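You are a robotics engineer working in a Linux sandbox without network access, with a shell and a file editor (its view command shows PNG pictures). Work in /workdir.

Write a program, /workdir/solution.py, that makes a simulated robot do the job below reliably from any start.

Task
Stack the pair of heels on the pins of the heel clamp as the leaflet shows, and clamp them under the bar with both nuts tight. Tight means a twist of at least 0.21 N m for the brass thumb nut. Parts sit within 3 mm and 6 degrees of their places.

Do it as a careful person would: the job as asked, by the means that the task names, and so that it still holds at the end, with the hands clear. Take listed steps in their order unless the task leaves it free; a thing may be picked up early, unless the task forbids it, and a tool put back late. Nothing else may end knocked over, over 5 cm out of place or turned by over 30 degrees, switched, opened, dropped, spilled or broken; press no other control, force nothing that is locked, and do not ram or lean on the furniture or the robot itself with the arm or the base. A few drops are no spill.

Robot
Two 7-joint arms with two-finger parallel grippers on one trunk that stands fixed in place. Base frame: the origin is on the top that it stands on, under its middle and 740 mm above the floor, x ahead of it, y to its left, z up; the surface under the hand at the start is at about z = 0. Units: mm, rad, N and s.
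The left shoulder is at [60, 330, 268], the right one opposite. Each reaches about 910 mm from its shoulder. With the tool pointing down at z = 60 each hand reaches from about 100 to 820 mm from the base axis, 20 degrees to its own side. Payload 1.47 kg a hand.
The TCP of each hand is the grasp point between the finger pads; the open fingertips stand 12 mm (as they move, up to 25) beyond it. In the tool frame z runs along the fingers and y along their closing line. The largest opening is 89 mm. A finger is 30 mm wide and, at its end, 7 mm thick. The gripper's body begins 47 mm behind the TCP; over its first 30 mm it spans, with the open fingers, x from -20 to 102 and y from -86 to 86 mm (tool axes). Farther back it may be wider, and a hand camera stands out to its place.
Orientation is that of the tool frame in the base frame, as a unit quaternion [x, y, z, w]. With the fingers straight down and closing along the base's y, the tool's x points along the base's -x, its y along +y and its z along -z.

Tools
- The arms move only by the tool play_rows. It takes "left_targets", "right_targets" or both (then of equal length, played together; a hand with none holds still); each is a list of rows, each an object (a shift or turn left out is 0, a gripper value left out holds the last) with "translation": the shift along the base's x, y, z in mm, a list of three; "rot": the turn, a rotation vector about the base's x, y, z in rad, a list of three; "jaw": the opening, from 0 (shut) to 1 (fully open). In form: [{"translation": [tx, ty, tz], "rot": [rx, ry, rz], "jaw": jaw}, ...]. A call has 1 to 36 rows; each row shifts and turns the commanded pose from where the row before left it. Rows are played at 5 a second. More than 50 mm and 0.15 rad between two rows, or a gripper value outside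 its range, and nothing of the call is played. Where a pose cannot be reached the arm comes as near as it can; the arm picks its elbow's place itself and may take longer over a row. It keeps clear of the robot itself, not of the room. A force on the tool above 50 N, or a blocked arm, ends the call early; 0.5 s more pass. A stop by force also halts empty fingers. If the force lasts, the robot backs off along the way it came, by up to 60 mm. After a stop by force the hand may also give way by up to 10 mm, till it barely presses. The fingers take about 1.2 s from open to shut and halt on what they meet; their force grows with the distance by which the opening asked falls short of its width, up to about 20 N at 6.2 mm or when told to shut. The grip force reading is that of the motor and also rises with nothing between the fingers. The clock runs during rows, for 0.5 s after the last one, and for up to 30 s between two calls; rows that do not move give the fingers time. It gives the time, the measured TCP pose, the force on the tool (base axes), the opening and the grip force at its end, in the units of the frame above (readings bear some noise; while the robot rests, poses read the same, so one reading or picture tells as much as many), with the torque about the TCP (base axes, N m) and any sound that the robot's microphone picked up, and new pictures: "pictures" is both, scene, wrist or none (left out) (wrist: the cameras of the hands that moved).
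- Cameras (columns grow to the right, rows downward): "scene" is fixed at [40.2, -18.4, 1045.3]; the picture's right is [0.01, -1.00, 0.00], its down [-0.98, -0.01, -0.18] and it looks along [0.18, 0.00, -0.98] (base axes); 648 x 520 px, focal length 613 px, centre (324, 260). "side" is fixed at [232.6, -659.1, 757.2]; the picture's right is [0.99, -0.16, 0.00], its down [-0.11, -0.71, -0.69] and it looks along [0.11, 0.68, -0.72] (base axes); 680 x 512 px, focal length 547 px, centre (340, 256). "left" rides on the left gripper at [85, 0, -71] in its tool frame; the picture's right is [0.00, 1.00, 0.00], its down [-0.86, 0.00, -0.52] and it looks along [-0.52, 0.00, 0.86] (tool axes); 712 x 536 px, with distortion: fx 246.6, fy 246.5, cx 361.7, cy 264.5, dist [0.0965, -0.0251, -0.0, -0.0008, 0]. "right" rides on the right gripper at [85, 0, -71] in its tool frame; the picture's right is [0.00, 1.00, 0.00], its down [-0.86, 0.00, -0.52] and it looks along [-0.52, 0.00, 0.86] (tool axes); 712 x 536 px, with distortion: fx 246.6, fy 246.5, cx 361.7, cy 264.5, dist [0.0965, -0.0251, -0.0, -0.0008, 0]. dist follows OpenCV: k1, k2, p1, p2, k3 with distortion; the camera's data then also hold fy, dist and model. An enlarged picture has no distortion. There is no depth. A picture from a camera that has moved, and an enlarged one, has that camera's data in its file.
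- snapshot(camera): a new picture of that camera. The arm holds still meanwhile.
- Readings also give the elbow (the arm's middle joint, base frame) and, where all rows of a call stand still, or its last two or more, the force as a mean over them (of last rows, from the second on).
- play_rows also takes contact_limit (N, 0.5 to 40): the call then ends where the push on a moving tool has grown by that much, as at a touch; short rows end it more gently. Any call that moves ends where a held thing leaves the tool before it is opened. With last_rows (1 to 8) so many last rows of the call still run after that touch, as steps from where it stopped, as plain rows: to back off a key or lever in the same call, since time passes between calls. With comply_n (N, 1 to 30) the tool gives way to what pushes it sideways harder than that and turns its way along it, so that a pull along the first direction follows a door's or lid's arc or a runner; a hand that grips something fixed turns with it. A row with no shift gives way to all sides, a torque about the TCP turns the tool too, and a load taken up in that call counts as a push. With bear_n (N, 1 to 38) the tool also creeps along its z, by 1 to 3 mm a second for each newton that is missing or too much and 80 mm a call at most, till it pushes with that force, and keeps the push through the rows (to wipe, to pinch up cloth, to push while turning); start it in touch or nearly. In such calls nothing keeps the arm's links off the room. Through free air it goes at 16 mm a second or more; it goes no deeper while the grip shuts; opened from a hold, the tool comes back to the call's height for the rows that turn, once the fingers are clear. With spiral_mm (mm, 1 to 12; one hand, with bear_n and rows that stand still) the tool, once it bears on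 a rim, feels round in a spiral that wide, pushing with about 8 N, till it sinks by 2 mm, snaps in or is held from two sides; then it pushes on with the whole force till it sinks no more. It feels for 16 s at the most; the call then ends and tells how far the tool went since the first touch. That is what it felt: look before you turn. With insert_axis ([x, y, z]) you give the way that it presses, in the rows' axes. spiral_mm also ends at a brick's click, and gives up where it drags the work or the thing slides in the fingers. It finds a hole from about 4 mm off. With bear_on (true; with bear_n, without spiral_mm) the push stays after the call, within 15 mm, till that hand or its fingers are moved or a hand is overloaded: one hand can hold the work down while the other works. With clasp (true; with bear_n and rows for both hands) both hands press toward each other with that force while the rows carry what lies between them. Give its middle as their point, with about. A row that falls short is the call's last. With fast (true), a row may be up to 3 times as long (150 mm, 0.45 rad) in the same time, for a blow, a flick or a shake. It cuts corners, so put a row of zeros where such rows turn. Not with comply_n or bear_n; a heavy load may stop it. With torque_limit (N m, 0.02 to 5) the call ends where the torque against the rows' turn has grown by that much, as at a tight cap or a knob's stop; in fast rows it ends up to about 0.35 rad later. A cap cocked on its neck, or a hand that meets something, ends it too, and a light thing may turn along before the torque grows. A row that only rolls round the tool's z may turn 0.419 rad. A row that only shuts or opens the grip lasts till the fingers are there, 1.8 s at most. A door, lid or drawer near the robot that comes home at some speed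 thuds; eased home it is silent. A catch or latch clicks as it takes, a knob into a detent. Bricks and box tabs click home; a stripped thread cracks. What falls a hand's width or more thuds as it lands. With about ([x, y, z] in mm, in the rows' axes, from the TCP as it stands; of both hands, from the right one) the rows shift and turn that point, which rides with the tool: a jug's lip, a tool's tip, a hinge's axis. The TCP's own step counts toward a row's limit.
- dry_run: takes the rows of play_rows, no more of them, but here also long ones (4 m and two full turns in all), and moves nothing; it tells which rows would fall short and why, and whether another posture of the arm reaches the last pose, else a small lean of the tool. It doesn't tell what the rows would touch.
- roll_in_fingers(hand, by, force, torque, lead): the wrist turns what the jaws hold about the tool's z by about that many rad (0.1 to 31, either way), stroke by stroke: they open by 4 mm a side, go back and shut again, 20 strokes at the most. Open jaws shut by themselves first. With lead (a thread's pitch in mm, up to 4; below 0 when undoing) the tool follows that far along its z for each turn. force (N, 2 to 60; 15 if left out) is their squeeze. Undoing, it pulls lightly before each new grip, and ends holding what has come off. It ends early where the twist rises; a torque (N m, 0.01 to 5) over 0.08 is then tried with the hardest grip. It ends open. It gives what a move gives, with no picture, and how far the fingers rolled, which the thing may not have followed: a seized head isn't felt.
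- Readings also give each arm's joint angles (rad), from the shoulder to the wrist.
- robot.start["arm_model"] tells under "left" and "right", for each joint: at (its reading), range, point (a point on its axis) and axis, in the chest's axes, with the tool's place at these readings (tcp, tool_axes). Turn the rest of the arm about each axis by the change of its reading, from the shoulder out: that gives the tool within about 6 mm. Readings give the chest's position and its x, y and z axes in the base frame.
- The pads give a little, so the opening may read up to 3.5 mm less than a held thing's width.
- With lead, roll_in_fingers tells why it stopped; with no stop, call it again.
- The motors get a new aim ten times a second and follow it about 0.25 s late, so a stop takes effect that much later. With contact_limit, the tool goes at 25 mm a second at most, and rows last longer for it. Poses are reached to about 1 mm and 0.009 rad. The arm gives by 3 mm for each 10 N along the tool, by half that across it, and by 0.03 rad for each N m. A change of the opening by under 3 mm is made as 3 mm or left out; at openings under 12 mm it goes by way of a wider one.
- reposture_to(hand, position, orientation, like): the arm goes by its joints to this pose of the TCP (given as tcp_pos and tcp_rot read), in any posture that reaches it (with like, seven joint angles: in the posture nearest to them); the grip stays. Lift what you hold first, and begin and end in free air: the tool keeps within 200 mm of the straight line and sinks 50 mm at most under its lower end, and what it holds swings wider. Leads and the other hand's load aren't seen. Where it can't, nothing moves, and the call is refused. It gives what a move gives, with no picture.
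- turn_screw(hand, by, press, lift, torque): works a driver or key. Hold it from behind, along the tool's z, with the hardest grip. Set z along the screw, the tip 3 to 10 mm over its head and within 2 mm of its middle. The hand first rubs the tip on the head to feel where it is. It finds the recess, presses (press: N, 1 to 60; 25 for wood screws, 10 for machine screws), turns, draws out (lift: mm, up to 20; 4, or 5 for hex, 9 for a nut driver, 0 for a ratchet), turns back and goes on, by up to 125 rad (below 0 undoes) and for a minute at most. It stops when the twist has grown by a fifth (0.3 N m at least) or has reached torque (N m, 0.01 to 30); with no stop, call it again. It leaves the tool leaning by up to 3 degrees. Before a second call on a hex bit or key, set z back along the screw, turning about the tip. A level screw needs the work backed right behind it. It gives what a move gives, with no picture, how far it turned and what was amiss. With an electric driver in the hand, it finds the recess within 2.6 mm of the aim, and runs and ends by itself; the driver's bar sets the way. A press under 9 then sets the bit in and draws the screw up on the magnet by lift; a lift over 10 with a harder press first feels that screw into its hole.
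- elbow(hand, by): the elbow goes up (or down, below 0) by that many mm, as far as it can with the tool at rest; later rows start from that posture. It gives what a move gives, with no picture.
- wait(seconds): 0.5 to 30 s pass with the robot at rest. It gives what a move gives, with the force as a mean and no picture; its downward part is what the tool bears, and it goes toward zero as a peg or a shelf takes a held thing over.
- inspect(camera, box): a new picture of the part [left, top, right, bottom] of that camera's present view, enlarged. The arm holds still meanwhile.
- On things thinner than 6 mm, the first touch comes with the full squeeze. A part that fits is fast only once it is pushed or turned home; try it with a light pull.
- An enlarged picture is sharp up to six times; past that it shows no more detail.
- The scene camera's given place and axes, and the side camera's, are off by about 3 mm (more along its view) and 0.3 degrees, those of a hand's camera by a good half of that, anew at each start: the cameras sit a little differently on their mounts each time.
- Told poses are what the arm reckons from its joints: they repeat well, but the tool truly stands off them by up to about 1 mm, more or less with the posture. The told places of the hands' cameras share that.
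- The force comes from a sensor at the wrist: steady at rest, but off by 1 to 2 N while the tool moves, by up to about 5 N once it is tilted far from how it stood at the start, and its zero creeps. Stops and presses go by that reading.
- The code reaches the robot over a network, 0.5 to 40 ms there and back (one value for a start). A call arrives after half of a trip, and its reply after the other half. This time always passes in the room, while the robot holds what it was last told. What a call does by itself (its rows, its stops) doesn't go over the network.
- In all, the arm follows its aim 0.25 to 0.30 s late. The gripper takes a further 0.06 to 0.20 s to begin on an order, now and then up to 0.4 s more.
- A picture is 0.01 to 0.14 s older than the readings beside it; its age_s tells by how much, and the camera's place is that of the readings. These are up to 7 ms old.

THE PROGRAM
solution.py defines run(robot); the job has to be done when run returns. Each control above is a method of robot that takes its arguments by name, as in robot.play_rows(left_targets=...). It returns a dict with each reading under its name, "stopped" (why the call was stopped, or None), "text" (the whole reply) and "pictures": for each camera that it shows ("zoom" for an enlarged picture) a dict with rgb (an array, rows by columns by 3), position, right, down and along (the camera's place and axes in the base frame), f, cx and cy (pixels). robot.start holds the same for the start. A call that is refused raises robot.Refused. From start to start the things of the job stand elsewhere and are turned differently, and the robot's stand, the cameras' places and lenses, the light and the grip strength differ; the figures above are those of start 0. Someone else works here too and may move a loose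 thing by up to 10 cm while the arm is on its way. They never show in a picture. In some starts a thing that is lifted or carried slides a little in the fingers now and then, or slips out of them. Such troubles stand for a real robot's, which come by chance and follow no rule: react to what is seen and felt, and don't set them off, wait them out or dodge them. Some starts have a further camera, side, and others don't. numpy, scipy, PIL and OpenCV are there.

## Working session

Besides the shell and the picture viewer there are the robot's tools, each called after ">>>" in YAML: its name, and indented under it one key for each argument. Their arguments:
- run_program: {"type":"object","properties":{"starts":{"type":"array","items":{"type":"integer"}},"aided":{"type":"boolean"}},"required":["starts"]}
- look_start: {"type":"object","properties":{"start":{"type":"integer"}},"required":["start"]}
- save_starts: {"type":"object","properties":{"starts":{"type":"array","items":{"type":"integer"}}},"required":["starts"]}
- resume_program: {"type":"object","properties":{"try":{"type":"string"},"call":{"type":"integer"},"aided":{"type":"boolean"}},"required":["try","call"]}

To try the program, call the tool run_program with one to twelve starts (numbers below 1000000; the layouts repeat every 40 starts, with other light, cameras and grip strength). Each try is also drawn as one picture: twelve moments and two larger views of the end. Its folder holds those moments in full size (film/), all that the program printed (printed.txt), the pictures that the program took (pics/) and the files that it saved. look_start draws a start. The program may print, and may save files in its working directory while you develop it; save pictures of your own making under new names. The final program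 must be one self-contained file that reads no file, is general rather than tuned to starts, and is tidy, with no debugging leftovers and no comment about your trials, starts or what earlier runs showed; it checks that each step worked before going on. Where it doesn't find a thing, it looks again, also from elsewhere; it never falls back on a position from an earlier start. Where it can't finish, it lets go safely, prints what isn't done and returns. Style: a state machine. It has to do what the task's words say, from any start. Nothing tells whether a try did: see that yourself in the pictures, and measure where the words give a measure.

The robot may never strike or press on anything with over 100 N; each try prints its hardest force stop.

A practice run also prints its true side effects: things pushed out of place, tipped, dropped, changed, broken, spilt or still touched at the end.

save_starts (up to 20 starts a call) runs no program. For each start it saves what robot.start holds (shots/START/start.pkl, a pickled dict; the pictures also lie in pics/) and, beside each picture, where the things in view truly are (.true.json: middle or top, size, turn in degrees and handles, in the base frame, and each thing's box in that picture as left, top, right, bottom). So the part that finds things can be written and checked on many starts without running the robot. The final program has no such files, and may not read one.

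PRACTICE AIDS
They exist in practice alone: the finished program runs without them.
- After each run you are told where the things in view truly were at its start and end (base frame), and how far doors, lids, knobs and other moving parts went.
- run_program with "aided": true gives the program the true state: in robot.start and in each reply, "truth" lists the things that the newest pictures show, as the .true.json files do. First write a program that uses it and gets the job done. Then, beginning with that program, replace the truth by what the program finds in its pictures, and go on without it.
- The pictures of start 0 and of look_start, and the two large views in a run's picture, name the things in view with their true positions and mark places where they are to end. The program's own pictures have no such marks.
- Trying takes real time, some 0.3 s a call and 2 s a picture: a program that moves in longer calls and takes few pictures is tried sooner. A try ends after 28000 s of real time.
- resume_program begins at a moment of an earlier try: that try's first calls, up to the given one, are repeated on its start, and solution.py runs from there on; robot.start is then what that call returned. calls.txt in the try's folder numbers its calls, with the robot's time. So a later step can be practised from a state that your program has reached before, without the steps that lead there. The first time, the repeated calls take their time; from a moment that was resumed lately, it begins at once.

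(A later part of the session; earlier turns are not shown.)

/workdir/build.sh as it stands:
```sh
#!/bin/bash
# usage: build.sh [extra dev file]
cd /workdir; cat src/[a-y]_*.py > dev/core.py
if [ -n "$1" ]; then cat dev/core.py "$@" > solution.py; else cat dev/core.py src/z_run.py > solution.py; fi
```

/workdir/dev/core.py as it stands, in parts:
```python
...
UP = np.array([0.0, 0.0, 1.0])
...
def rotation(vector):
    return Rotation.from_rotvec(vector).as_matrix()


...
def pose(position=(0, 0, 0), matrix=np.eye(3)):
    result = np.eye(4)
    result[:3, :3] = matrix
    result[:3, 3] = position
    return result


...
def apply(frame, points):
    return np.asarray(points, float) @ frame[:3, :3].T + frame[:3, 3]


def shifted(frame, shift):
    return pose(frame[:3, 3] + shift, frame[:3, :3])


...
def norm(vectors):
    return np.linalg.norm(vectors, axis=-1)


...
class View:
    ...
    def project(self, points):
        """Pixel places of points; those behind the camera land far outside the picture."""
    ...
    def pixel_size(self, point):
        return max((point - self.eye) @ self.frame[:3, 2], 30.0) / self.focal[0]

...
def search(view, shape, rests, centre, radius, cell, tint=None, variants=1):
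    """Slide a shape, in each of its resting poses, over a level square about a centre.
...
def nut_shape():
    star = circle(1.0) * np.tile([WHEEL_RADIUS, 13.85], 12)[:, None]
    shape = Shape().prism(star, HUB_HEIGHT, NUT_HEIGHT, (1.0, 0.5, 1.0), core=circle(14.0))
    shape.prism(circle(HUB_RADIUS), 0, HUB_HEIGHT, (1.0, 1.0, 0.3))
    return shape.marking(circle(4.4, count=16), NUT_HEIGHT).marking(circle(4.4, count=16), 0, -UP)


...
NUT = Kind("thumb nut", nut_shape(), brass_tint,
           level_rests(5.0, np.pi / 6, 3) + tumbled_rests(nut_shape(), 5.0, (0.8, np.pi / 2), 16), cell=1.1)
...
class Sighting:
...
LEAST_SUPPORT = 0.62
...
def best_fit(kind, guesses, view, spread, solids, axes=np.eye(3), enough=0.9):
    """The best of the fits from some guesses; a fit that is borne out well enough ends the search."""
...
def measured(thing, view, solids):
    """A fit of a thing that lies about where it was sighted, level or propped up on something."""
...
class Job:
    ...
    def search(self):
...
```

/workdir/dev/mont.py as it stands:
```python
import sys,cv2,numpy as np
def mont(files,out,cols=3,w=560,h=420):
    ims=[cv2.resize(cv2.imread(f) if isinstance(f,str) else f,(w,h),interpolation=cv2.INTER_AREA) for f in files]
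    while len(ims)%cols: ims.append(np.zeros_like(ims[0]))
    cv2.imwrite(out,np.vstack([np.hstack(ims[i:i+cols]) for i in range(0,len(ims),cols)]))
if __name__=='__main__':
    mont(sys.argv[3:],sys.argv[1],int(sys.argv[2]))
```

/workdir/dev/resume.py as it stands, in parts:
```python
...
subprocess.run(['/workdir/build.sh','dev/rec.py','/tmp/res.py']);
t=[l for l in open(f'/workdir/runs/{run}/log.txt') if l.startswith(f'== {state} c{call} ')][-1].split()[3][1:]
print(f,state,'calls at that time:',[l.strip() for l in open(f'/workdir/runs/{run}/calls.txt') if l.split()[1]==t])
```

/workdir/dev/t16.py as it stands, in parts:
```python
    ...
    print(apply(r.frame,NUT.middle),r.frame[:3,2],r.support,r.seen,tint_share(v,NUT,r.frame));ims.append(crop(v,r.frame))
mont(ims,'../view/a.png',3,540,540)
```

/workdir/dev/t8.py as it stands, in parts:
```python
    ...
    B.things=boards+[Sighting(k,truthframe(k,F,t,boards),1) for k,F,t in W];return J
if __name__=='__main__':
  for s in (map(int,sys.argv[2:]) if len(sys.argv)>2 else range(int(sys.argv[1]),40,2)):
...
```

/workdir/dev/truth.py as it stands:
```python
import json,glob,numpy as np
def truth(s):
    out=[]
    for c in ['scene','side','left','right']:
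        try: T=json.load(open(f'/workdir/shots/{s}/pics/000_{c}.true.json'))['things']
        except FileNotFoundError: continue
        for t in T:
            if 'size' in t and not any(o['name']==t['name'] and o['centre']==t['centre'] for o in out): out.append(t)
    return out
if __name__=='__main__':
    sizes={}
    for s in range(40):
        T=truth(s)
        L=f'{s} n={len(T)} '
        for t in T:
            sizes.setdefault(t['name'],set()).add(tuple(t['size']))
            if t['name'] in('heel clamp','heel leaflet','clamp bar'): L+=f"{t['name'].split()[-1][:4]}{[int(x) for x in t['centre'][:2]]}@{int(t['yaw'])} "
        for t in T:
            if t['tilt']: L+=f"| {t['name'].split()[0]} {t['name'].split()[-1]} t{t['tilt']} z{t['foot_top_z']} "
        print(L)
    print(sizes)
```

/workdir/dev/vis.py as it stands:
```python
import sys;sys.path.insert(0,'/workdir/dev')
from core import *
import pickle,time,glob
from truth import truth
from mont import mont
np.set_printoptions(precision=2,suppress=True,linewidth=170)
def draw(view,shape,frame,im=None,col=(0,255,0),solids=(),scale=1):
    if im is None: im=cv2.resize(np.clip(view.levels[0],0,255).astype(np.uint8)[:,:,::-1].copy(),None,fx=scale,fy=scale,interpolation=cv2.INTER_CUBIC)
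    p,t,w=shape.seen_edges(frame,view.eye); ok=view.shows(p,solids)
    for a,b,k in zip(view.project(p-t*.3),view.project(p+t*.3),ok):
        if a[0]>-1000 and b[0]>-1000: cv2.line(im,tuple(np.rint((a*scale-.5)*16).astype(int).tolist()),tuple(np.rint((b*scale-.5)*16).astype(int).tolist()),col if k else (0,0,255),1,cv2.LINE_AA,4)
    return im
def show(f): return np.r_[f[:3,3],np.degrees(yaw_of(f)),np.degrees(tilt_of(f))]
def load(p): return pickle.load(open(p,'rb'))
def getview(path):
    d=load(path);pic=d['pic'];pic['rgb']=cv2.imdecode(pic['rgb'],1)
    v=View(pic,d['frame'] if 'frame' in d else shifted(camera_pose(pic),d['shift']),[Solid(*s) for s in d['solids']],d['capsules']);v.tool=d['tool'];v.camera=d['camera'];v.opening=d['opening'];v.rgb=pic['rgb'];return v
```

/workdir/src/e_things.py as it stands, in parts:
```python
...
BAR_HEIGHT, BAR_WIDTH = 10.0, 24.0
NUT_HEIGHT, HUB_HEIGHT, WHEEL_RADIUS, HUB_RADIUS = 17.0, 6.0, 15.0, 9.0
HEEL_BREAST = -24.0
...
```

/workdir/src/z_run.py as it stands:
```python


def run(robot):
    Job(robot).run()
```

>>> run_program:
  starts: [8,9,13,19,22,23,31,38,49,59,62,78]

```text
start 8: the program ran to its end; ended at 38 s after 27 calls; force stops 0; side effects: none; picture: runs/022_start8/film.png
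truly, at the start (base frame, mm): heel clamp middle [200.0, -179.0, 32.0], turned -171.0 degrees; wide heel lift middle [166.0, -32.0, 12.0], turned -69.0 degrees; wide heel lift middle [382.0, 56.0, 12.0], turned -87.0 degrees; medium heel lift middle [381.0, -36.0, 12.0], turned -95.0 degrees; medium heel lift middle [293.0, 56.0, 12.0], turned -98.0 degrees; narrow heel lift middle [292.0, -36.0, 12.0], turned -87.0 degrees; narrow heel lift middle [200.0, 74.0, 12.0], turned 142.0 degrees; rubber heel tip middle [149.0, -415.0, 9.0], turned 160.0 degrees; rubber heel tip middle [274.0, -416.0, 12.0], turned -89.0 degrees; clamp bar middle [196.0, -526.0, 13.0], turned -3.0 degrees; brass thumb nut middle [343.0, -397.0, 12.0], turned -122.0 degrees; brass thumb nut middle [269.0, -472.0, 17.0], turned -81.0 degrees; heel leaflet middle [550.0, -255.0, 133.0], turned -90.0 degrees; lift board middle [293.0, 10.0, 4.0], turned -90.0 degrees; yellow cloth middle [357.0, -729.0, 16.0], its own corners [[312.0, -733.0, 19.0], [338.0, -844.0, 1.0], [311.0, -681.0, 11.0], [391.0, -658.0, 5.0]], 23% lying open
truly, at the end (base frame, mm): heel clamp middle [200.0, -179.0, 32.0], turned -171.0 degrees; wide heel lift middle [166.0, -32.0, 12.0], turned -69.0 degrees; wide heel lift middle [382.0, 56.0, 12.0], turned -87.0 degrees; medium heel lift middle [381.0, -36.0, 12.0], turned -95.0 degrees; medium heel lift middle [293.0, 56.0, 12.0], turned -98.0 degrees; narrow heel lift middle [292.0, -36.0, 12.0], turned -87.0 degrees; narrow heel lift middle [200.0, 74.0, 12.0], turned 142.0 degrees; rubber heel tip middle [149.0, -415.0, 9.0], turned 160.0 degrees; rubber heel tip middle [274.0, -416.0, 12.0], turned -89.0 degrees; clamp bar middle [196.0, -526.0, 13.0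], turned -3.0 degrees; brass thumb nut middle [343.0, -397.0, 12.0], turned -122.0 degrees; brass thumb nut middle [269.0, -472.0, 17.0], turned -81.0 degrees; clamp parts board middle [293.0, -480.0, 4.0], turned -90.0 degrees; heel leaflet middle [550.0, -255.0, 133.0], turned -90.0 degrees; yellow cloth middle [357.0, -729.0, 16.0], its own corners [[312.0, -733.0, 19.0], [338.0, -844.0, 1.0], [311.0, -681.0, 11.0], [391.0, -658.0, 5.0]], 23% lying open; lift board middle [293.0, 10.0, 4.0], turned -90.0 degrees

start 9: the program ran to its end; ended at 40 s after 27 calls; force stops 0; side effects: none; picture: runs/022_start9/film.png
truly, at the start (base frame, mm): heel clamp middle [294.0, -311.0, 32.0], turned -2.0 degrees; wide heel lift middle [237.0, -191.0, 4.0], turned -123.0 degrees; wide heel lift middle [426.0, 33.0, 10.0], turned -64.0 degrees; medium heel lift middle [384.0, -89.0, 12.0], turned -94.0 degrees; medium heel lift middle [271.0, 33.0, 12.0], turned -138.0 degrees; narrow heel lift middle [295.0, -90.0, 12.0], turned -86.0 degrees; narrow heel lift middle [166.0, -7.0, 11.0], turned 69.0 degrees; rubber heel tip middle [154.0, -419.0, 4.0], turned -60.0 degrees; rubber heel tip middle [265.0, -514.0, 12.0], turned 19.0 degrees; clamp bar middle [167.0, -598.0, 13.0], turned -10.0 degrees; brass thumb nut middle [444.0, -592.0, 14.0], turned 99.0 degrees; brass thumb nut middle [410.0, -541.0, 17.0], turned 172.0 degrees; clamp parts board middle [293.0, -530.0, 4.0], turned -90.0 degrees; lift board middle [295.0, -44.0, 4.0], turned -89.0 degrees; heel leaflet middle [545.0, -297.0, 133.0], turned -90.0 degrees
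truly, at the end (base frame, mm): heel clamp middle [294.0, -311.0, 32.0], turned -2.0 degrees; wide heel lift middle [237.0, -191.0, 4.0], turned -123.0 degrees; wide heel lift middle [426.0, 33.0, 10.0], turned -64.0 degrees; medium heel lift middle [384.0, -89.0, 12.0], turned -94.0 degrees; medium heel lift middle [271.0, 33.0, 12.0], turned -138.0 degrees; narrow heel lift middle [295.0, -90.0, 12.0], turned -86.0 degrees; narrow heel lift middle [166.0, -7.0, 11.0], turned 69.0 degrees; rubber heel tip middle [154.0, -419.0, 4.0], turned -60.0 degrees; rubber heel tip middle [265.0, -514.0, 12.0], turned 19.0 degrees; clamp bar middle [167.0, -598.0, 13.0], turned -10.0 degrees; brass thumb nut middle [444.0, -592.0, 14.0], turned 99.0 degrees; brass thumb nut middle [410.0, -541.0, 17.0], turned 172.0 degrees; clamp parts board middle [293.0, -530.0, 4.0], turned -90.0 degrees; yellow cloth middle [356.0, -779.0, 16.0], its own corners [[312.0, -783.0, 19.0], [338.0, -894.0, 1.0], [311.0, -731.0, 11.0], [391.0, -708.0, 5.0]], 23% lying open; heel leaflet middle [545.0, -297.0, 133.0], turned -90.0 degrees

start 13: the program ran to its end; ended at 37 s after 26 calls; force stops 0; side effects: none; picture: runs/022_start13/film.png
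truly, at the start (base frame, mm): heel clamp middle [222.0, -299.0, 32.0], turned 68.0 degrees; wide heel lift middle [184.0, -111.0, 12.0], turned -63.0 degrees; wide heel lift middle [379.0, 38.0, 12.0], turned 113.0 degrees; medium heel lift middle [402.0, -99.0, 12.0], turned -167.0 degrees; medium heel lift middle [293.0, 6.0, 12.0], turned -98.0 degrees; narrow heel lift middle [292.0, -86.0, 12.0], turned -87.0 degrees; narrow heel lift middle [198.0, 24.0, 12.0], turned -8.0 degrees; rubber heel tip middle [102.0, -480.0, 4.0], turned 115.0 degrees; rubber heel tip middle [271.0, -493.0, 12.0], turned -95.0 degrees; clamp bar middle [242.0, -603.0, 13.0], turned 8.0 degrees; brass thumb nut middle [341.0, -493.0, 17.0], turned -90.0 degrees; brass thumb nut middle [445.0, -600.0, 14.0], turned -88.0 degrees; lift board middle [293.0, -40.0, 4.0], turned -90.0 degrees; clamp parts board middle [293.0, -530.0, 4.0], turned -90.0 degrees; heel leaflet middle [543.0, -290.0, 133.0], turned -90.0 degrees; yellow cloth middle [356.0, -779.0, 16.0], its own corners [[312.0, -783.0, 19.0], [338.0, -894.0, 1.0], [311.0, -731.0, 11.0], [391.0, -708.0, 5.0]], 23% lying open
truly, at the end (base frame, mm): heel clamp middle [222.0, -299.0, 32.0], turned 68.0 degrees; wide heel lift middle [184.0, -111.0, 12.0], turned -63.0 degrees; wide heel lift middle [379.0, 38.0, 12.0], turned 113.0 degrees; medium heel lift middle [402.0, -99.0, 12.0], turned -167.0 degrees; medium heel lift middle [293.0, 6.0, 12.0], turned -98.0 degrees; narrow heel lift middle [292.0, -86.0, 12.0], turned -87.0 degrees; narrow heel lift middle [198.0, 24.0, 12.0], turned -8.0 degrees; rubber heel tip middle [102.0, -480.0, 4.0], turned 115.0 degrees; rubber heel tip middle [271.0, -493.0, 12.0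], turned -95.0 degrees; clamp bar middle [242.0, -603.0, 13.0], turned 8.0 degrees; brass thumb nut middle [341.0, -493.0, 17.0], turned -90.0 degrees; brass thumb nut middle [445.0, -600.0, 14.0], turned -88.0 degrees; clamp parts board middle [293.0, -530.0, 4.0], turned -90.0 degrees; yellow cloth middle [356.0, -779.0, 16.0], its own corners [[312.0, -783.0, 19.0], [338.0, -894.0, 1.0], [311.0, -731.0, 11.0], [391.0, -708.0, 5.0]], 23% lying open; heel leaflet middle [543.0, -290.0, 133.0], turned -90.0 degrees

start 19: the program ran to its end; ended at 38 s after 27 calls; force stops 0; side effects: none; picture: runs/022_start19/film.png
truly, at the start (base frame, mm): heel clamp middle [286.0, -209.0, 32.0], turned -3.0 degrees; wide heel lift middle [221.0, -75.0, 12.0], turned 111.0 degrees; wide heel lift middle [405.0, 37.0, 12.0], turned 118.0 degrees; medium heel lift middle [390.0, -49.0, 12.0], turned -93.0 degrees; medium heel lift middle [300.0, 40.0, 12.0], turned -96.0 degrees; narrow heel lift middle [301.0, -52.0, 12.0], turned -85.0 degrees; narrow heel lift middle [210.0, 38.0, 12.0], turned -81.0 degrees; rubber heel tip middle [95.0, -428.0, 4.0], turned -158.0 degrees; rubber heel tip middle [271.0, -443.0, 12.0], turned -95.0 degrees; clamp bar middle [359.0, -522.0, 13.0], turned 10.0 degrees; brass thumb nut middle [401.0, -384.0, 14.0], turned -7.0 degrees; brass thumb nut middle [401.0, -443.0, 17.0], turned -90.0 degrees; clamp parts board middle [293.0, -480.0, 4.0], turned -90.0 degrees; heel leaflet middle [543.0, -240.0, 133.0], turned -90.0 degrees; lift board middle [301.0, -6.0, 4.0], turned -88.0 degrees; yellow cloth middle [357.0, -729.0, 16.0], its own corners [[312.0, -733.0, 19.0], [338.0, -844.0, 1.0], [311.0,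 -681.0, 11.0], [391.0, -658.0, 5.0]], 23% lying open
truly, at the end (base frame, mm): heel clamp middle [286.0, -209.0, 32.0], turned -3.0 degrees; wide heel lift middle [221.0, -75.0, 12.0], turned 111.0 degrees; wide heel lift middle [405.0, 37.0, 12.0], turned 118.0 degrees; medium heel lift middle [390.0, -49.0, 12.0], turned -93.0 degrees; medium heel lift middle [300.0, 40.0, 12.0], turned -96.0 degrees; narrow heel lift middle [301.0, -52.0, 12.0], turned -85.0 degrees; narrow heel lift middle [210.0, 38.0, 12.0], turned -81.0 degrees; rubber heel tip middle [271.0, -443.0, 12.0], turned -95.0 degrees; clamp bar middle [359.0, -522.0, 13.0], turned 10.0 degrees; brass thumb nut middle [401.0, -384.0, 14.0], turned -7.0 degrees; brass thumb nut middle [401.0, -443.0, 17.0], turned -90.0 degrees; clamp parts board middle [293.0, -480.0, 4.0], turned -90.0 degrees; heel leaflet middle [543.0, -240.0, 133.0], turned -90.0 degrees; yellow cloth middle [357.0, -729.0, 16.0], its own corners [[312.0, -733.0, 19.0], [338.0, -844.0, 1.0], [311.0, -681.0, 11.0], [391.0, -658.0, 5.0]], 23% lying open; lift board middle [301.0, -6.0, 4.0], turned -88.0 degrees

start 22: the program ran to its end; ended at 33 s after 23 calls; force stops 0; side effects: none; picture: runs/022_start22/film.png
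truly, at the start (base frame, mm): heel clamp middle [201.0, 3.0, 32.0], turned 55.0 degrees; wide heel lift middle [193.0, 192.0, 12.0], turned -6.0 degrees; wide heel lift middle [377.0, 314.0, 12.0], turned -85.0 degrees; medium heel lift middle [374.0, 211.0, 12.0], turned 124.0 degrees; medium heel lift middle [288.0, 311.0, 12.0], turned -96.0 degrees; narrow heel lift middle [289.0, 220.0, 12.0], turned -85.0 degrees; narrow heel lift middle [198.0, 310.0, 12.0], turned -81.0 degrees; rubber heel tip middle [185.0, -217.0, 12.0], turned 151.0 degrees; rubber heel tip middle [271.0, -193.0, 12.0], turned -95.0 degrees; clamp bar middle [293.0, -275.0, 13.0], turned 0.0 degrees; brass thumb nut middle [390.0, -161.0, 17.0], turned 117.0 degrees; brass thumb nut middle [432.0, -229.0, 12.0], turned 155.0 degrees; heel leaflet middle [545.0, 24.0, 133.0], turned -90.0 degrees; lift board middle [289.0, 266.0, 4.0], turned -88.0 degrees; clamp parts board middle [293.0, -230.0, 4.0], turned -90.0 degrees
truly, at the end (base frame, mm): heel clamp middle [201.0, 3.0, 32.0], turned 55.0 degrees; wide heel lift middle [193.0, 192.0, 12.0], turned -6.0 degrees; wide heel lift middle [377.0, 314.0, 12.0], turned -85.0 degrees; medium heel lift middle [374.0, 211.0, 12.0], turned 124.0 degrees; medium heel lift middle [288.0, 311.0, 12.0], turned -96.0 degrees; narrow heel lift middle [289.0, 220.0, 12.0], turned -85.0 degrees; narrow heel lift middle [198.0, 310.0, 12.0], turned -81.0 degrees; rubber heel tip middle [185.0, -217.0, 12.0], turned 151.0 degrees; rubber heel tip middle [271.0, -193.0, 12.0], turned -95.0 degrees; clamp bar middle [293.0, -275.0, 13.0], turned 0.0 degrees; brass thumb nut middle [390.0, -161.0, 17.0], turned 117.0 degrees; brass thumb nut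 middle [432.0, -229.0, 12.0], turned 155.0 degrees; clamp parts board middle [293.0, -230.0, 4.0], turned -90.0 degrees; heel leaflet middle [545.0, 24.0, 133.0], turned -90.0 degrees; yellow cloth middle [356.0, -479.0, 16.0], its own corners [[312.0, -483.0, 19.0], [338.0, -594.0, 1.0], [311.0, -431.0, 11.0], [391.0, -408.0, 5.0]], 23% lying open

start 23: the program ran to its end; ended at 35 s after 21 calls; force stops 0; side effects: none; picture: runs/022_start23/film.png
truly, at the start (base frame, mm): heel clamp middle [214.0, 81.0, 32.0], turned 173.0 degrees; wide heel lift middle [207.0, 214.0, 12.0], turned -83.0 degrees; wide heel lift middle [412.0, 299.0, 12.0], turned 17.0 degrees; medium heel lift middle [381.0, 214.0, 12.0], turned -95.0 degrees; medium heel lift middle [315.0, 342.0, 12.0], turned -1.0 degrees; narrow heel lift middle [292.0, 214.0, 12.0], turned -87.0 degrees; narrow heel lift middle [222.0, 297.0, 12.0], turned 102.0 degrees; rubber heel tip middle [114.0, -202.0, 4.0], turned 66.0 degrees; rubber heel tip middle [262.0, -233.0, 12.0], turned 18.0 degrees; clamp bar middle [298.0, -290.0, 13.0], turned 3.0 degrees; brass thumb nut middle [395.0, -232.0, 17.0], turned 142.0 degrees; brass thumb nut middle [409.0, -156.0, 12.0], turned 161.0 degrees; heel leaflet middle [543.0, 10.0, 133.0], turned -90.0 degrees; lift board middle [293.0, 260.0, 4.0], turned -90.0 degrees
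truly, at the end (base frame, mm): heel clamp middle [214.0, 81.0, 32.0], turned 173.0 degrees; wide heel lift middle [207.0, 214.0, 12.0], turned -83.0 degrees; wide heel lift middle [412.0, 299.0, 12.0], turned 17.0 degrees; medium heel lift middle [381.0, 214.0, 12.0], turned -95.0 degrees; medium heel lift middle [315.0, 342.0, 12.0], turned -1.0 degrees; narrow heel lift middle [292.0, 214.0, 12.0], turned -87.0 degrees; narrow heel lift middle [222.0, 297.0, 12.0], turned 102.0 degrees; rubber heel tip middle [114.0, -202.0, 4.0], turned 66.0 degrees; rubber heel tip middle [262.0, -233.0, 12.0], turned 18.0 degrees; clamp bar middle [298.0, -290.0, 13.0], turned 3.0 degrees; brass thumb nut middle [395.0, -232.0, 17.0], turned 142.0 degrees; brass thumb nut middle [409.0, -156.0, 12.0], turned 161.0 degrees; clamp parts board middle [296.0, -246.0, 4.0], turned -87.0 degrees; heel leaflet middle [543.0, 10.0, 133.0], turned -90.0 degrees; yellow cloth middle [356.0, -479.0, 16.0], its own corners [[312.0, -483.0, 19.0], [338.0, -594.0, 1.0], [311.0, -431.0, 11.0], [391.0, -408.0, 5.0]], 23% lying open

start 31: the program ran to its end; ended at 33 s after 21 calls; force stops 0; side effects: none; picture: runs/022_start31/film.png
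truly, at the start (base frame, mm): heel clamp middle [274.0, -80.0, 32.0], turned 9.0 degrees; wide heel lift middle [200.0, 133.0, 12.0], turned -82.0 degrees; wide heel lift middle [418.0, 226.0, 10.0], turned -149.0 degrees; medium heel lift middle [375.0, 135.0, 12.0], turned -94.0 degrees; medium heel lift middle [285.0, 226.0, 12.0], turned -97.0 degrees; narrow heel lift middle [285.0, 134.0, 12.0], turned -86.0 degrees; narrow heel lift middle [179.0, 214.0, 12.0], turned -173.0 degrees; rubber heel tip middle [150.0, -231.0, 4.0], turned 95.0 degrees; rubber heel tip middle [248.0, -266.0, 12.0], turned 130.0 degrees; clamp bar middle [250.0, -400.0, 13.0], turned -177.0 degrees; brass thumb nut middle [347.0, -321.0, 17.0], turned 99.0 degrees; brass thumb nut middle [324.0, -240.0, 14.0], turned -3.0 degrees; heel leaflet middle [543.0, -90.0, 133.0], turned -90.0 degrees; lift board middle [286.0, 180.0, 4.0], turned -89.0 degrees; clamp parts board middle [293.0, -330.0, 4.0], turned -90.0 degrees
truly, at the end (base frame, mm): heel clamp middle [274.0, -80.0, 32.0], turned 9.0 degrees; wide heel lift middle [200.0, 133.0, 12.0], turned -82.0 degrees; wide heel lift middle [418.0, 226.0, 10.0], turned -149.0 degrees; medium heel lift middle [375.0, 135.0, 12.0], turned -94.0 degrees; medium heel lift middle [285.0, 226.0, 12.0], turned -97.0 degrees; narrow heel lift middle [285.0, 134.0, 12.0], turned -86.0 degrees; narrow heel lift middle [179.0, 214.0, 12.0], turned -173.0 degrees; rubber heel tip middle [150.0, -231.0, 4.0], turned 95.0 degrees; rubber heel tip middle [248.0, -266.0, 12.0], turned 130.0 degrees; clamp bar middle [250.0, -400.0, 13.0], turned -177.0 degrees; brass thumb nut middle [347.0, -321.0, 17.0], turned 99.0 degrees; brass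 thumb nut middle [324.0, -240.0, 14.0], turned -3.0 degrees; clamp parts board middle [293.0, -330.0, 4.0], turned -90.0 degrees; heel leaflet middle [543.0, -90.0, 133.0], turned -90.0 degrees; yellow cloth middle [356.0, -579.0, 16.0], its own corners [[312.0, -583.0, 19.0], [338.0, -694.0, 1.0], [311.0, -531.0, 11.0], [391.0, -508.0, 5.0]], 23% lying open; lift board middle [286.0, 180.0, 4.0], turned -89.0 degrees

start 38: the program ran to its end; ended at 30 s after 21 calls; force stops 0; side effects: none; picture: runs/022_start38/film.png
truly, at the start (base frame, mm): heel clamp middle [261.0, -302.0, 32.0], turned -88.0 degrees; wide heel lift middle [147.0, -164.0, 4.0], turned 63.0 degrees; wide heel lift middle [413.0, 26.0, 12.0], turned -30.0 degrees; medium heel lift middle [378.0, -101.0, 12.0], turned 34.0 degrees; medium heel lift middle [193.0, -50.0, 12.0], turned 171.0 degrees; narrow heel lift middle [298.0, -8.0, 12.0], turned -160.0 degrees; narrow heel lift middle [211.0, 40.0, 12.0], turned -91.0 degrees; rubber heel tip middle [143.0, -463.0, 8.0], turned -92.0 degrees; rubber heel tip middle [271.0, -493.0, 12.0], turned -95.0 degrees; clamp bar middle [349.0, -602.0, 13.0], turned 20.0 degrees; brass thumb nut middle [343.0, -461.0, 17.0], turned 174.0 degrees; brass thumb nut middle [155.0, -572.0, 12.0], turned -124.0 degrees; heel leaflet middle [549.0, -251.0, 133.0], turned -90.0 degrees; lift board middle [293.0, -40.0, 4.0], turned -90.0 degrees; yellow cloth middle [356.0, -779.0, 16.0], its own corners [[312.0, -783.0, 19.0], [338.0, -894.0, 1.0], [311.0, -731.0, 11.0], [391.0, -708.0, 5.0]], 23% lying open
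truly, at the end (base frame, mm): heel clamp middle [261.0, -302.0, 32.0], turned -88.0 degrees; wide heel lift middle [147.0, -164.0, 4.0], turned 63.0 degrees; wide heel lift middle [413.0, 26.0, 12.0], turned -30.0 degrees; medium heel lift middle [378.0, -101.0, 12.0], turned 34.0 degrees; medium heel lift middle [193.0, -50.0, 12.0], turned 171.0 degrees; narrow heel lift middle [298.0, -8.0, 12.0], turned -160.0 degrees; narrow heel lift middle [211.0, 40.0, 12.0], turned -91.0 degrees; rubber heel tip middle [143.0, -463.0, 8.0], turned -92.0 degrees; rubber heel tip middle [271.0, -493.0, 12.0], turned -95.0 degrees; clamp bar middle [349.0, -602.0, 13.0], turned 20.0 degrees; brass thumb nut middle [343.0, -461.0, 17.0], turned 174.0 degrees; brass thumb nut middle [155.0, -572.0, 12.0], turned -124.0 degrees; clamp parts board middle [293.0, -530.0, 4.0], turned -90.0 degrees; yellow cloth middle [356.0, -779.0, 16.0], its own corners [[312.0, -783.0, 19.0], [338.0, -894.0, 1.0], [311.0, -731.0, 11.0], [391.0, -708.0, 5.0]], 23% lying open

start 49: the program ran to its end; ended at 29 s after 21 calls; force stops 0; side effects: none; picture: runs/022_start49/film.png
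truly, at the start (base frame, mm): heel clamp middle [294.0, -311.0, 32.0], turned -2.0 degrees; wide heel lift middle [237.0, -191.0, 4.0], turned -123.0 degrees; wide heel lift middle [426.0, 33.0, 10.0], turned -64.0 degrees; medium heel lift middle [384.0, -89.0, 12.0], turned -94.0 degrees; medium heel lift middle [271.0, 33.0, 12.0], turned -138.0 degrees; narrow heel lift middle [295.0, -90.0, 12.0], turned -86.0 degrees; narrow heel lift middle [166.0, -7.0, 11.0], turned 69.0 degrees; rubber heel tip middle [154.0, -419.0, 4.0], turned -60.0 degrees; rubber heel tip middle [265.0, -514.0, 12.0], turned 19.0 degrees; clamp bar middle [167.0, -598.0, 13.0], turned -10.0 degrees; brass thumb nut middle [444.0, -592.0, 14.0], turned 99.0 degrees; brass thumb nut middle [410.0, -541.0, 17.0], turned 172.0 degrees; lift board middle [295.0, -44.0, 4.0], turned -89.0 degrees; heel leaflet middle [545.0, -297.0, 133.0], turned -90.0 degrees; clamp parts board middle [293.0, -530.0, 4.0], turned -90.0 degrees; yellow cloth middle [356.0, -779.0, 16.0], its own corners [[312.0, -783.0, 19.0], [338.0, -894.0, 1.0], [311.0, -731.0, 11.0], [391.0, -708.0, 5.0]], 23% lying open
truly, at the end (base frame, mm): heel clamp middle [294.0, -311.0, 32.0], turned -2.0 degrees; wide heel lift middle [237.0, -191.0, 4.0], turned -123.0 degrees; wide heel lift middle [426.0, 33.0, 10.0], turned -64.0 degrees; medium heel lift middle [384.0, -89.0, 12.0], turned -94.0 degrees; medium heel lift middle [271.0, 33.0, 12.0], turned -138.0 degrees; narrow heel lift middle [295.0, -90.0, 12.0], turned -86.0 degrees; narrow heel lift middle [166.0, -7.0, 11.0], turned 69.0 degrees; rubber heel tip middle [154.0, -419.0, 4.0], turned -60.0 degrees; rubber heel tip middle [265.0, -514.0,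 12.0], turned 19.0 degrees; clamp bar middle [167.0, -598.0, 13.0], turned -10.0 degrees; brass thumb nut middle [444.0, -592.0, 14.0], turned 99.0 degrees; brass thumb nut middle [410.0, -541.0, 17.0], turned 172.0 degrees; clamp parts board middle [293.0, -530.0, 4.0], turned -90.0 degrees; yellow cloth middle [356.0, -779.0, 16.0], its own corners [[312.0, -783.0, 19.0], [338.0, -894.0, 1.0], [311.0, -731.0, 11.0], [391.0, -708.0, 5.0]], 23% lying open; heel leaflet middle [545.0, -297.0, 133.0], turned -90.0 degrees

start 59: the program ran to its end; ended at 41 s after 27 calls; force stops 0; side effects: none; picture: runs/022_start59/film.png
truly, at the start (base frame, mm): heel clamp middle [286.0, -209.0, 32.0], turned -3.0 degrees; wide heel lift middle [221.0, -75.0, 12.0], turned 111.0 degrees; wide heel lift middle [405.0, 37.0, 12.0], turned 118.0 degrees; medium heel lift middle [390.0, -49.0, 12.0], turned -93.0 degrees; medium heel lift middle [300.0, 40.0, 12.0], turned -96.0 degrees; narrow heel lift middle [301.0, -52.0, 12.0], turned -85.0 degrees; narrow heel lift middle [210.0, 38.0, 12.0], turned -81.0 degrees; rubber heel tip middle [95.0, -428.0, 4.0], turned -158.0 degrees; rubber heel tip middle [271.0, -443.0, 12.0], turned -95.0 degrees; clamp bar middle [359.0, -522.0, 13.0], turned 10.0 degrees; brass thumb nut middle [401.0, -384.0, 14.0], turned -7.0 degrees; brass thumb nut middle [401.0, -443.0, 17.0], turned -90.0 degrees; lift board middle [301.0, -6.0, 4.0], turned -88.0 degrees; heel leaflet middle [543.0, -240.0, 133.0], turned -90.0 degrees; clamp parts board middle [293.0, -480.0, 4.0], turned -90.0 degrees; yellow cloth middle [356.0, -729.0, 16.0], its own corners [[312.0, -733.0, 19.0], [338.0, -844.0, 1.0], [311.0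, -681.0, 11.0], [391.0, -658.0, 5.0]], 23% lying open
truly, at the end (base frame, mm): heel clamp middle [286.0, -209.0, 32.0], turned -3.0 degrees; wide heel lift middle [221.0, -75.0, 12.0], turned 111.0 degrees; wide heel lift middle [405.0, 37.0, 12.0], turned 118.0 degrees; medium heel lift middle [390.0, -49.0, 12.0], turned -93.0 degrees; medium heel lift middle [300.0, 40.0, 12.0], turned -96.0 degrees; narrow heel lift middle [301.0, -52.0, 12.0], turned -85.0 degrees; narrow heel lift middle [210.0, 38.0, 12.0], turned -81.0 degrees; rubber heel tip middle [95.0, -428.0, 4.0], turned -158.0 degrees; rubber heel tip middle [271.0, -443.0, 12.0], turned -95.0 degrees; clamp bar middle [359.0, -522.0, 13.0], turned 10.0 degrees; brass thumb nut middle [401.0, -384.0, 14.0], turned -7.0 degrees; brass thumb nut middle [401.0, -443.0, 17.0], turned -90.0 degrees; yellow cloth middle [356.0, -729.0, 16.0], its own corners [[312.0, -733.0, 19.0], [338.0, -844.0, 1.0], [311.0, -681.0, 11.0], [391.0, -658.0, 5.0]], 23% lying open; clamp parts board middle [293.0, -480.0, 4.0], turned -90.0 degrees; heel leaflet middle [543.0, -240.0, 133.0], turned -90.0 degrees

start 62: the program ran to its end; ended at 34 s after 23 calls; force stops 0; side effects: none; picture: runs/022_start62/film.png
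truly, at the start (base frame, mm): heel clamp middle [201.0, 3.0, 32.0], turned 55.0 degrees; wide heel lift middle [193.0, 192.0, 12.0], turned -6.0 degrees; wide heel lift middle [377.0, 314.0, 12.0], turned -85.0 degrees; medium heel lift middle [374.0, 211.0, 12.0], turned 124.0 degrees; medium heel lift middle [288.0, 311.0, 12.0], turned -96.0 degrees; narrow heel lift middle [289.0, 220.0, 12.0], turned -85.0 degrees; narrow heel lift middle [198.0, 310.0, 12.0], turned -81.0 degrees; rubber heel tip middle [185.0, -217.0, 12.0], turned 151.0 degrees; rubber heel tip middle [271.0, -193.0, 12.0], turned -95.0 degrees; clamp bar middle [293.0, -275.0, 13.0], turned 0.0 degrees; brass thumb nut middle [390.0, -161.0, 17.0], turned 117.0 degrees; brass thumb nut middle [432.0, -229.0, 12.0], turned 155.0 degrees; heel leaflet middle [545.0, 24.0, 133.0], turned -90.0 degrees; clamp parts board middle [293.0, -230.0, 4.0], turned -90.0 degrees; lift board middle [289.0, 266.0, 4.0], turned -88.0 degrees
truly, at the end (base frame, mm): heel clamp middle [201.0, 3.0, 32.0], turned 55.0 degrees; wide heel lift middle [193.0, 192.0, 12.0], turned -6.0 degrees; wide heel lift middle [377.0, 314.0, 12.0], turned -85.0 degrees; medium heel lift middle [374.0, 211.0, 12.0], turned 124.0 degrees; medium heel lift middle [288.0, 311.0, 12.0], turned -96.0 degrees; narrow heel lift middle [289.0, 220.0, 12.0], turned -85.0 degrees; narrow heel lift middle [198.0, 310.0, 12.0], turned -81.0 degrees; rubber heel tip middle [185.0, -217.0, 12.0], turned 151.0 degrees; rubber heel tip middle [271.0, -193.0, 12.0], turned -95.0 degrees; clamp bar middle [293.0, -275.0, 13.0], turned 0.0 degrees; brass thumb nut middle [390.0, -161.0, 17.0], turned 117.0 degrees; brass thumb nut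 middle [432.0, -229.0, 12.0], turned 155.0 degrees; clamp parts board middle [293.0, -230.0, 4.0], turned -90.0 degrees; heel leaflet middle [545.0, 24.0, 133.0], turned -90.0 degrees; yellow cloth middle [356.0, -479.0, 16.0], its own corners [[312.0, -483.0, 19.0], [338.0, -594.0, 1.0], [311.0, -431.0, 11.0], [391.0, -408.0, 5.0]], 23% lying open

start 78: the program ran to its end; ended at 30 s after 21 calls; force stops 0; side effects: none; picture: runs/022_start78/film.png
truly, at the start (base frame, mm): heel clamp middle [261.0, -302.0, 32.0], turned -88.0 degrees; wide heel lift middle [147.0, -164.0, 4.0], turned 63.0 degrees; wide heel lift middle [413.0, 26.0, 12.0], turned -30.0 degrees; medium heel lift middle [378.0, -101.0, 12.0], turned 34.0 degrees; medium heel lift middle [193.0, -50.0, 12.0], turned 171.0 degrees; narrow heel lift middle [298.0, -8.0, 12.0], turned -160.0 degrees; narrow heel lift middle [211.0, 40.0, 12.0], turned -91.0 degrees; rubber heel tip middle [143.0, -463.0, 8.0], turned -92.0 degrees; rubber heel tip middle [271.0, -493.0, 12.0], turned -95.0 degrees; clamp bar middle [350.0, -602.0, 13.0], turned 20.0 degrees; brass thumb nut middle [343.0, -460.0, 17.0], turned 174.0 degrees; brass thumb nut middle [155.0, -572.0, 12.0], turned -124.0 degrees; heel leaflet middle [550.0, -251.0, 133.0], turned -90.0 degrees; lift board middle [293.0, -40.0, 4.0], turned -90.0 degrees; yellow cloth middle [357.0, -779.0, 16.0], its own corners [[312.0, -783.0, 19.0], [338.0, -894.0, 1.0], [311.0, -731.0, 11.0], [391.0, -708.0, 5.0]], 23% lying open
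truly, at the end (base frame, mm): heel clamp middle [261.0, -302.0, 32.0], turned -88.0 degrees; wide heel lift middle [147.0, -164.0, 4.0], turned 63.0 degrees; wide heel lift middle [413.0, 26.0, 12.0], turned -30.0 degrees; medium heel lift middle [378.0, -101.0, 12.0], turned 34.0 degrees; medium heel lift middle [193.0, -50.0, 12.0], turned 171.0 degrees; narrow heel lift middle [298.0, -8.0, 12.0], turned -160.0 degrees; narrow heel lift middle [211.0, 40.0, 12.0], turned -91.0 degrees; rubber heel tip middle [143.0, -463.0, 8.0], turned -92.0 degrees; rubber heel tip middle [271.0, -493.0, 12.0], turned -95.0 degrees; clamp bar middle [350.0, -602.0, 13.0], turned 20.0 degrees; brass thumb nut middle [343.0, -460.0, 17.0], turned 174.0 degrees; brass thumb nut middle [155.0, -572.0, 12.0], turned -124.0 degrees; clamp parts board middle [293.0, -530.0, 4.0], turned -90.0 degrees; yellow cloth middle [357.0, -779.0, 16.0], its own corners [[312.0, -783.0, 19.0], [338.0, -894.0, 1.0], [311.0, -731.0, 11.0], [391.0, -708.0, 5.0]], 23% lying open; feed table middle [120.0, -628.0, -245.0], turned -90.0 degrees; glue roller frame middle [190.0, -420.0, -201.0], turned -90.0 degrees
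```

```bash
cd /workdir
cd dev; cat > tn.py <<'EOF'
from vis import *
import re
def cases(kind):
    for d in sorted(glob.glob('/workdir/runs/022_*')):
        L=open(d+'/log.txt').read();c=np.array(re.search(r'layout.*\[(.*)\]',L).group(1).split(),float)
        for n in re.findall(r'^'+kind+r' (\d+)',L,re.M): yield d.split('start')[1]+':'+n,getview(f'{d}/v{int(n):03d}.pkl'),c
def crop(v,c,f=None,name='',size=200,mm=24):
    H=int(mm/v.pixel_size(c));im=v.rgb[:,:,::-1].copy();x,y=v.project(c).astype(int)
    if f is not None: im=draw(v,NUT.shape,f,im)
    im=cv2.copyMakeBorder(im,H,H,H,H,0)[max(y,0):y+2*H,max(x,0):x+2*H];im=cv2.resize(im,(size,size),interpolation=cv2.INTER_AREA) if im.size else np.zeros((size,size,3),np.uint8)
    cv2.putText(im,name,(2,14),0,.5,(255,255,0),1);return im
if __name__=='__main__':
    ims=[crop(v,c,None,n,150) for n,v,c in cases('zoom')];print(len(ims));mont(ims,'../view/a.png',11,150,150)
EOF
python3 tn.py
```

```text
84
```

View /workdir/view/a.png

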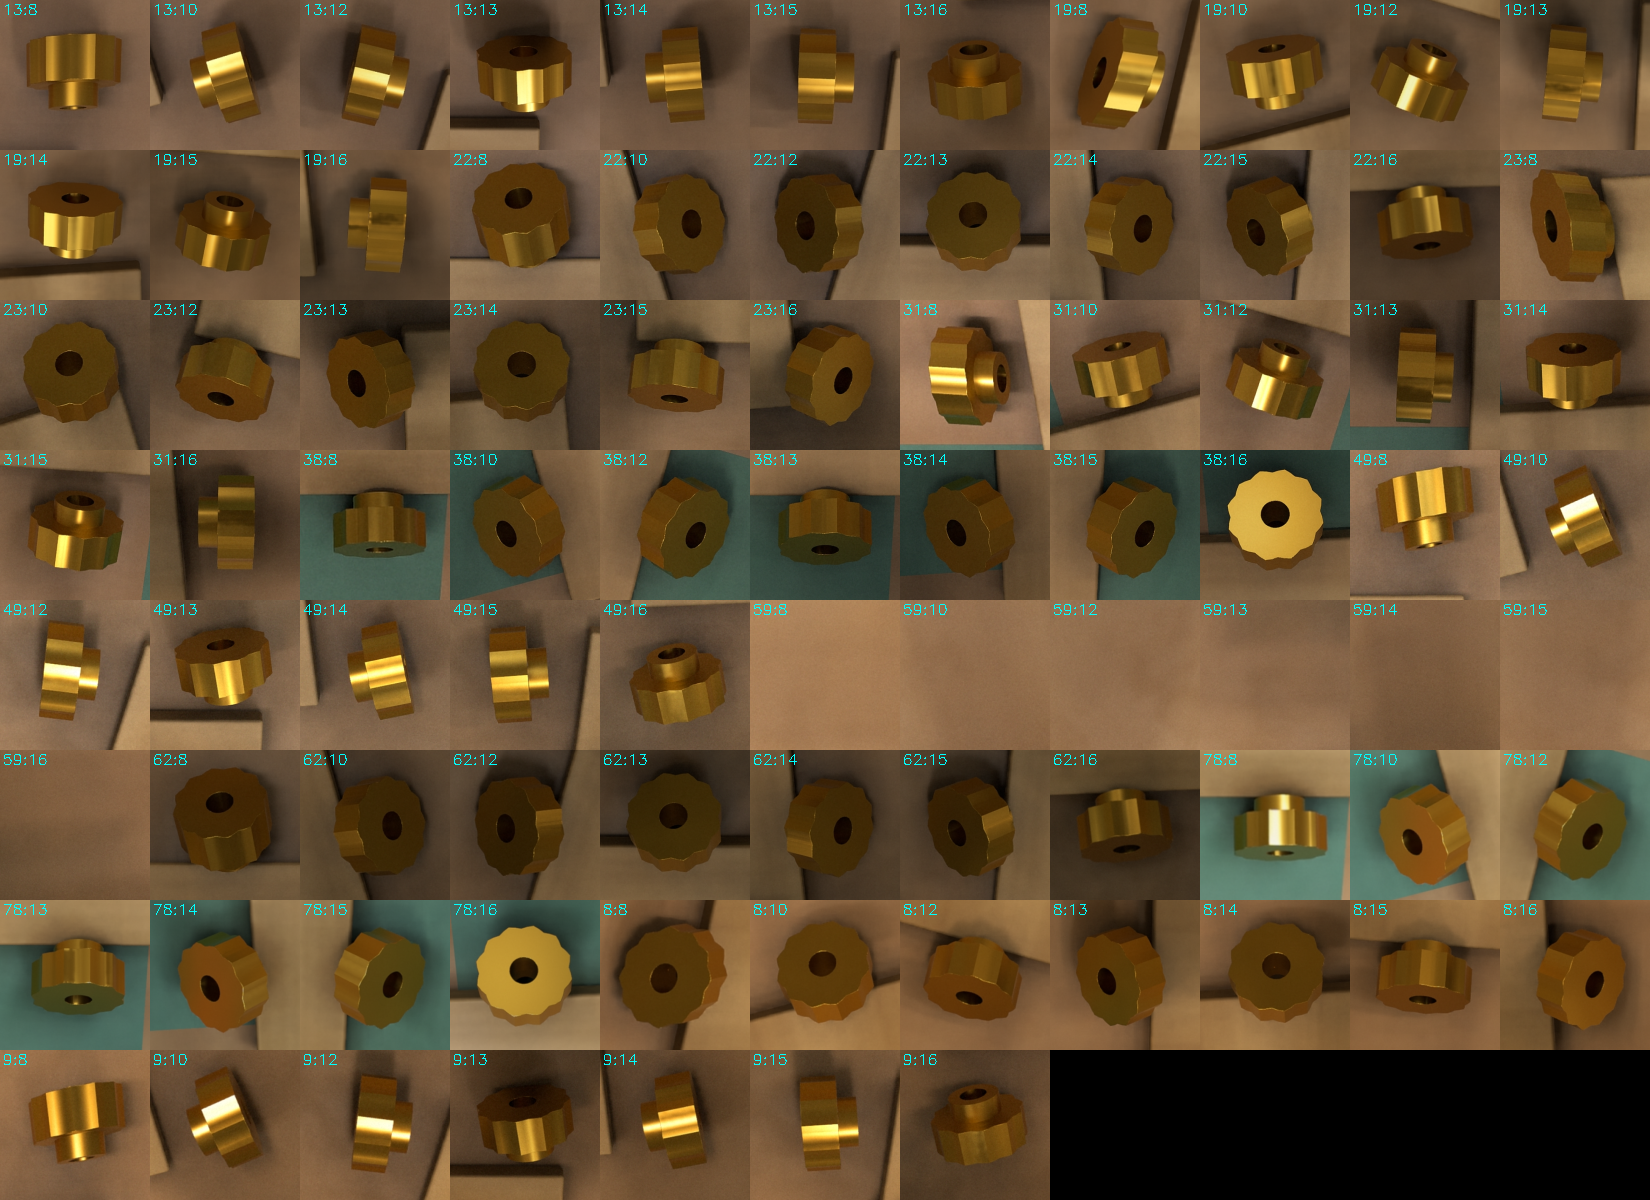

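```bash
cd /workdir/dev; cat > t17.py <<'EOF'
from tn import *
import core
from dataclasses import replace
# axis headings by layout
AX={9:(8.6,90),49:(8.6,90),13:(2,90),19:(83,90),31:(87,90),22:(7,48),62:(7,48),23:(90,47),38:(180,44),78:(180,44),8:(65,46)}
def guesses(s,c):
    hd,tl=np.radians(AX[s])
    for dh in (0,.25,-.25):
      for roll in (0,.17,.35):
        g=pose(matrix=rotation(UP*(hd+dh))@rotation((0,tl,0))@rotation(UP*roll));yield shifted(g,c-apply(g,NUT.middle))
if __name__=='__main__':
  C=[(n,v,c) for n,v,c in cases('zoom') if not n.startswith('59')]
  T={}
  for n,v,c in C:
    r=best_fit(NUT,list(guesses(int(n.split(':')[0]),c)),v,(4,4,4,.1,.1,.15),(),enough=2);T[n]=r.frame
  pickle.dump(T,open('/tmp/nutT.pkl','wb'))
  for hr,hh in ((9,6),(8.5,6),(8,6),(7.5,6),(7,6),(7.5,6.5),(7.5,7),(7.5,5.5),(8,7),(8,6.5)):
    core.HUB_RADIUS,core.HUB_HEIGHT=hr,hh;K=replace(NUT,shape=nut_shape())
    S=[best_fit(K,[T[n]],v,(4,4,4,.1,.1,.15),()).support for n,v,c in C if AX[int(n.split(':')[0])][1]==90]
    print(hr,hh,np.mean(S).round(3),np.min(S).round(2))
EOF
python3 t17.py
```

```text
9 6 0.633 0.52
8.5 6 0.673 0.57
8 6 0.77 0.63
7.5 6 0.682 0.55
7 6 0.633 0.51
7.5 6.5 0.587 0.47
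7.5 7 0.554 0.41
7.5 5.5 0.519 0.38
8 7 0.624 0.37
8 6.5 0.619 0.51
```

```bash
cd /workdir; sed -i 's/= 17.0, 6.0, 15.0, 9.0/= 17.0, 6.0, 15.0, 8.0/' src/e_things.py; ./build.sh; cd dev; cat > t18.py <<'EOF'
from t17 import *
C=[(n,v,c) for n,v,c in cases('zoom') if not n.startswith('59')]
T={};S={}
for n,v,c in C:
    r=best_fit(NUT,list(guesses(int(n.split(':')[0]),c)),v,(4,4,4,.1,.1,.15),(),enough=2);T[n]=r.frame;S[n]=r.support
pickle.dump((T,S),open('/tmp/nutT.pkl','wb'))
print(' '.join(f'{n}={S[n]:.2f}' for n in S))
for s in AX:
    F=[T[n] for n in T if n.startswith(f'{s}:')];M=np.array([apply(f,NUT.middle) for f in F]);A=np.array([f[:3,2] for f in F])
    print(s,M.mean(0),M.std(0),A.mean(0),A.std(0))
EOF
python3 t18.py; cat > t19.py <<'EOF'
from t17 import *
C=[(n,v,c) for n,v,c in cases('zoom') if not n.startswith('59')]
T,S=load('/tmp/nutT.pkl');rng=np.random.default_rng(int(sys.argv[1]));bad=[];t=time.time()
for n,v,c in C:
    m=c+rng.normal(size=3)*(3,3,2)
    r=measured(Sighting(NUT,pose(m-NUT.middle),0),v,())
    d=norm(apply(r.frame,NUT.middle)-apply(T[n],NUT.middle));a=np.degrees(np.arccos(np.clip(r.frame[:3,2]@T[n][:3,2],-1,1)))
    if d>4 or a>6 or r.support<LEAST_SUPPORT: bad.append(f'{n}: d{d:.0f} a{a:.0f} s{r.support:.2f}/{S[n]:.2f}')
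print(len(bad),bad,(time.time()-t)/len(C))
EOF
python3 t19.py 0
```

```text
13:8=0.76 13:10=0.67 13:12=0.79 13:13=0.84 13:14=0.82 13:15=0.84 13:16=0.81 19:8=0.86 19:10=0.77 19:12=0.74 19:13=0.85 19:14=0.86 19:15=0.77 19:16=0.71 22:8=0.85 22:10=0.87 22:12=0.76 22:13=0.88 22:14=0.80 22:15=0.81 22:16=0.73 23:8=0.85 23:10=0.90 23:12=0.86 23:13=0.83 23:14=0.83 23:15=0.86 23:16=0.84 31:8=0.82 31:10=0.81 31:12=0.77 31:13=0.90 31:14=0.79 31:15=0.78 31:16=0.77 38:8=0.79 38:10=0.86 38:12=0.83 38:13=0.78 38:14=0.74 38:15=0.75 38:16=0.93 49:8=0.74 49:10=0.79 49:12=0.85 49:13=0.83 49:14=0.72 49:15=0.78 49:16=0.84 62:8=0.84 62:10=0.84 62:12=0.76 62:13=0.86 62:14=0.76 62:15=0.80 62:16=0.67 78:8=0.78 78:10=0.82 78:12=0.79 78:13=0.75 78:14=0.72 78:15=0.71 78:16=0.94 8:8=0.81 8:10=0.85 8:12=0.80 8:13=0.80 8:14=0.82 8:15=0.80 8:16=0.78 9:8=0.75 9:10=0.73 9:12=0.76 9:13=0.78 9:14=0.73 9:15=0.80 9:16=0.79
9 [ 442.61 -592.2    12.42] [0.72 0.75 1.48] [ 0.99  0.14 -0.01] [0.   0.01 0.01]
49 [ 445.7 -592.1   14.1] [0.79 0.58 1.4 ] [ 0.99  0.15 -0.  ] [0.   0.01 0.01]
13 [ 444.62 -599.72   14.28] [0.35 0.23 0.41] [ 1.    0.03 -0.  ] [0. 0. 0.]
19 [ 401.01 -383.72   14.48] [0.31 0.33 0.32] [0.11 0.99 0.  ] [0.   0.   0.01]
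31 [ 323.45 -239.87   14.36] [0.12 0.56 0.42] [ 0.06  1.   -0.  ] [0. 0. 0.]
22 [ 431.69 -229.14   12.88] [0.61 0.55 0.57] [0.73 0.09 0.68] [0. 0. 0.]
62 [ 431.47 -229.24   12.91] [0.33 0.22 0.19] [0.74 0.09 0.67] [0. 0. 0.]
23 [ 408.29 -156.44   12.69] [0.22 0.34 0.18] [0.05 0.73 0.68] [0. 0. 0.]
38 [ 155.17 -572.05   13.18] [0.83 0.74 0.29] [-0.7   0.    0.72] [0. 0. 0.]
78 [ 155.92 -572.81   13.56] [0.4  0.6  0.45] [-0.7   0.    0.72] [0. 0. 0.]
8 [ 343.35 -397.26   12.68] [0.19 0.22 0.39] [0.02 0.72 0.69] [0.01 0.   0.  ]
18 ['13:10: d2 a0 s0.61/0.67', '13:12: d4 a0 s0.57/0.79', '19:12: d13 a90 s0.39/0.74', '19:13: d13 a175 s0.40/0.85', '22:13: d6 a41 s0.48/0.88', '31:16: d8 a3 s0.47/0.77', '49:8: d16 a170 s0.36/0.74', '49:10: d10 a6 s0.34/0.79', '49:12: d7 a89 s0.30/0.85', '49:14: d28 a171 s0.37/0.72', '49:15: d11 a104 s0.27/0.78', '62:13: d7 a41 s0.46/0.86', '62:15: d17 a136 s0.29/0.80', '9:8: d24 a171 s0.54/0.75', '9:10: d5 a83 s0.31/0.73', '9:12: d12 a6 s0.31/0.76', '9:13: d16 a134 s0.34/0.78', '9:14: d13 a93 s0.39/0.73'] 0.6777662766444219
```

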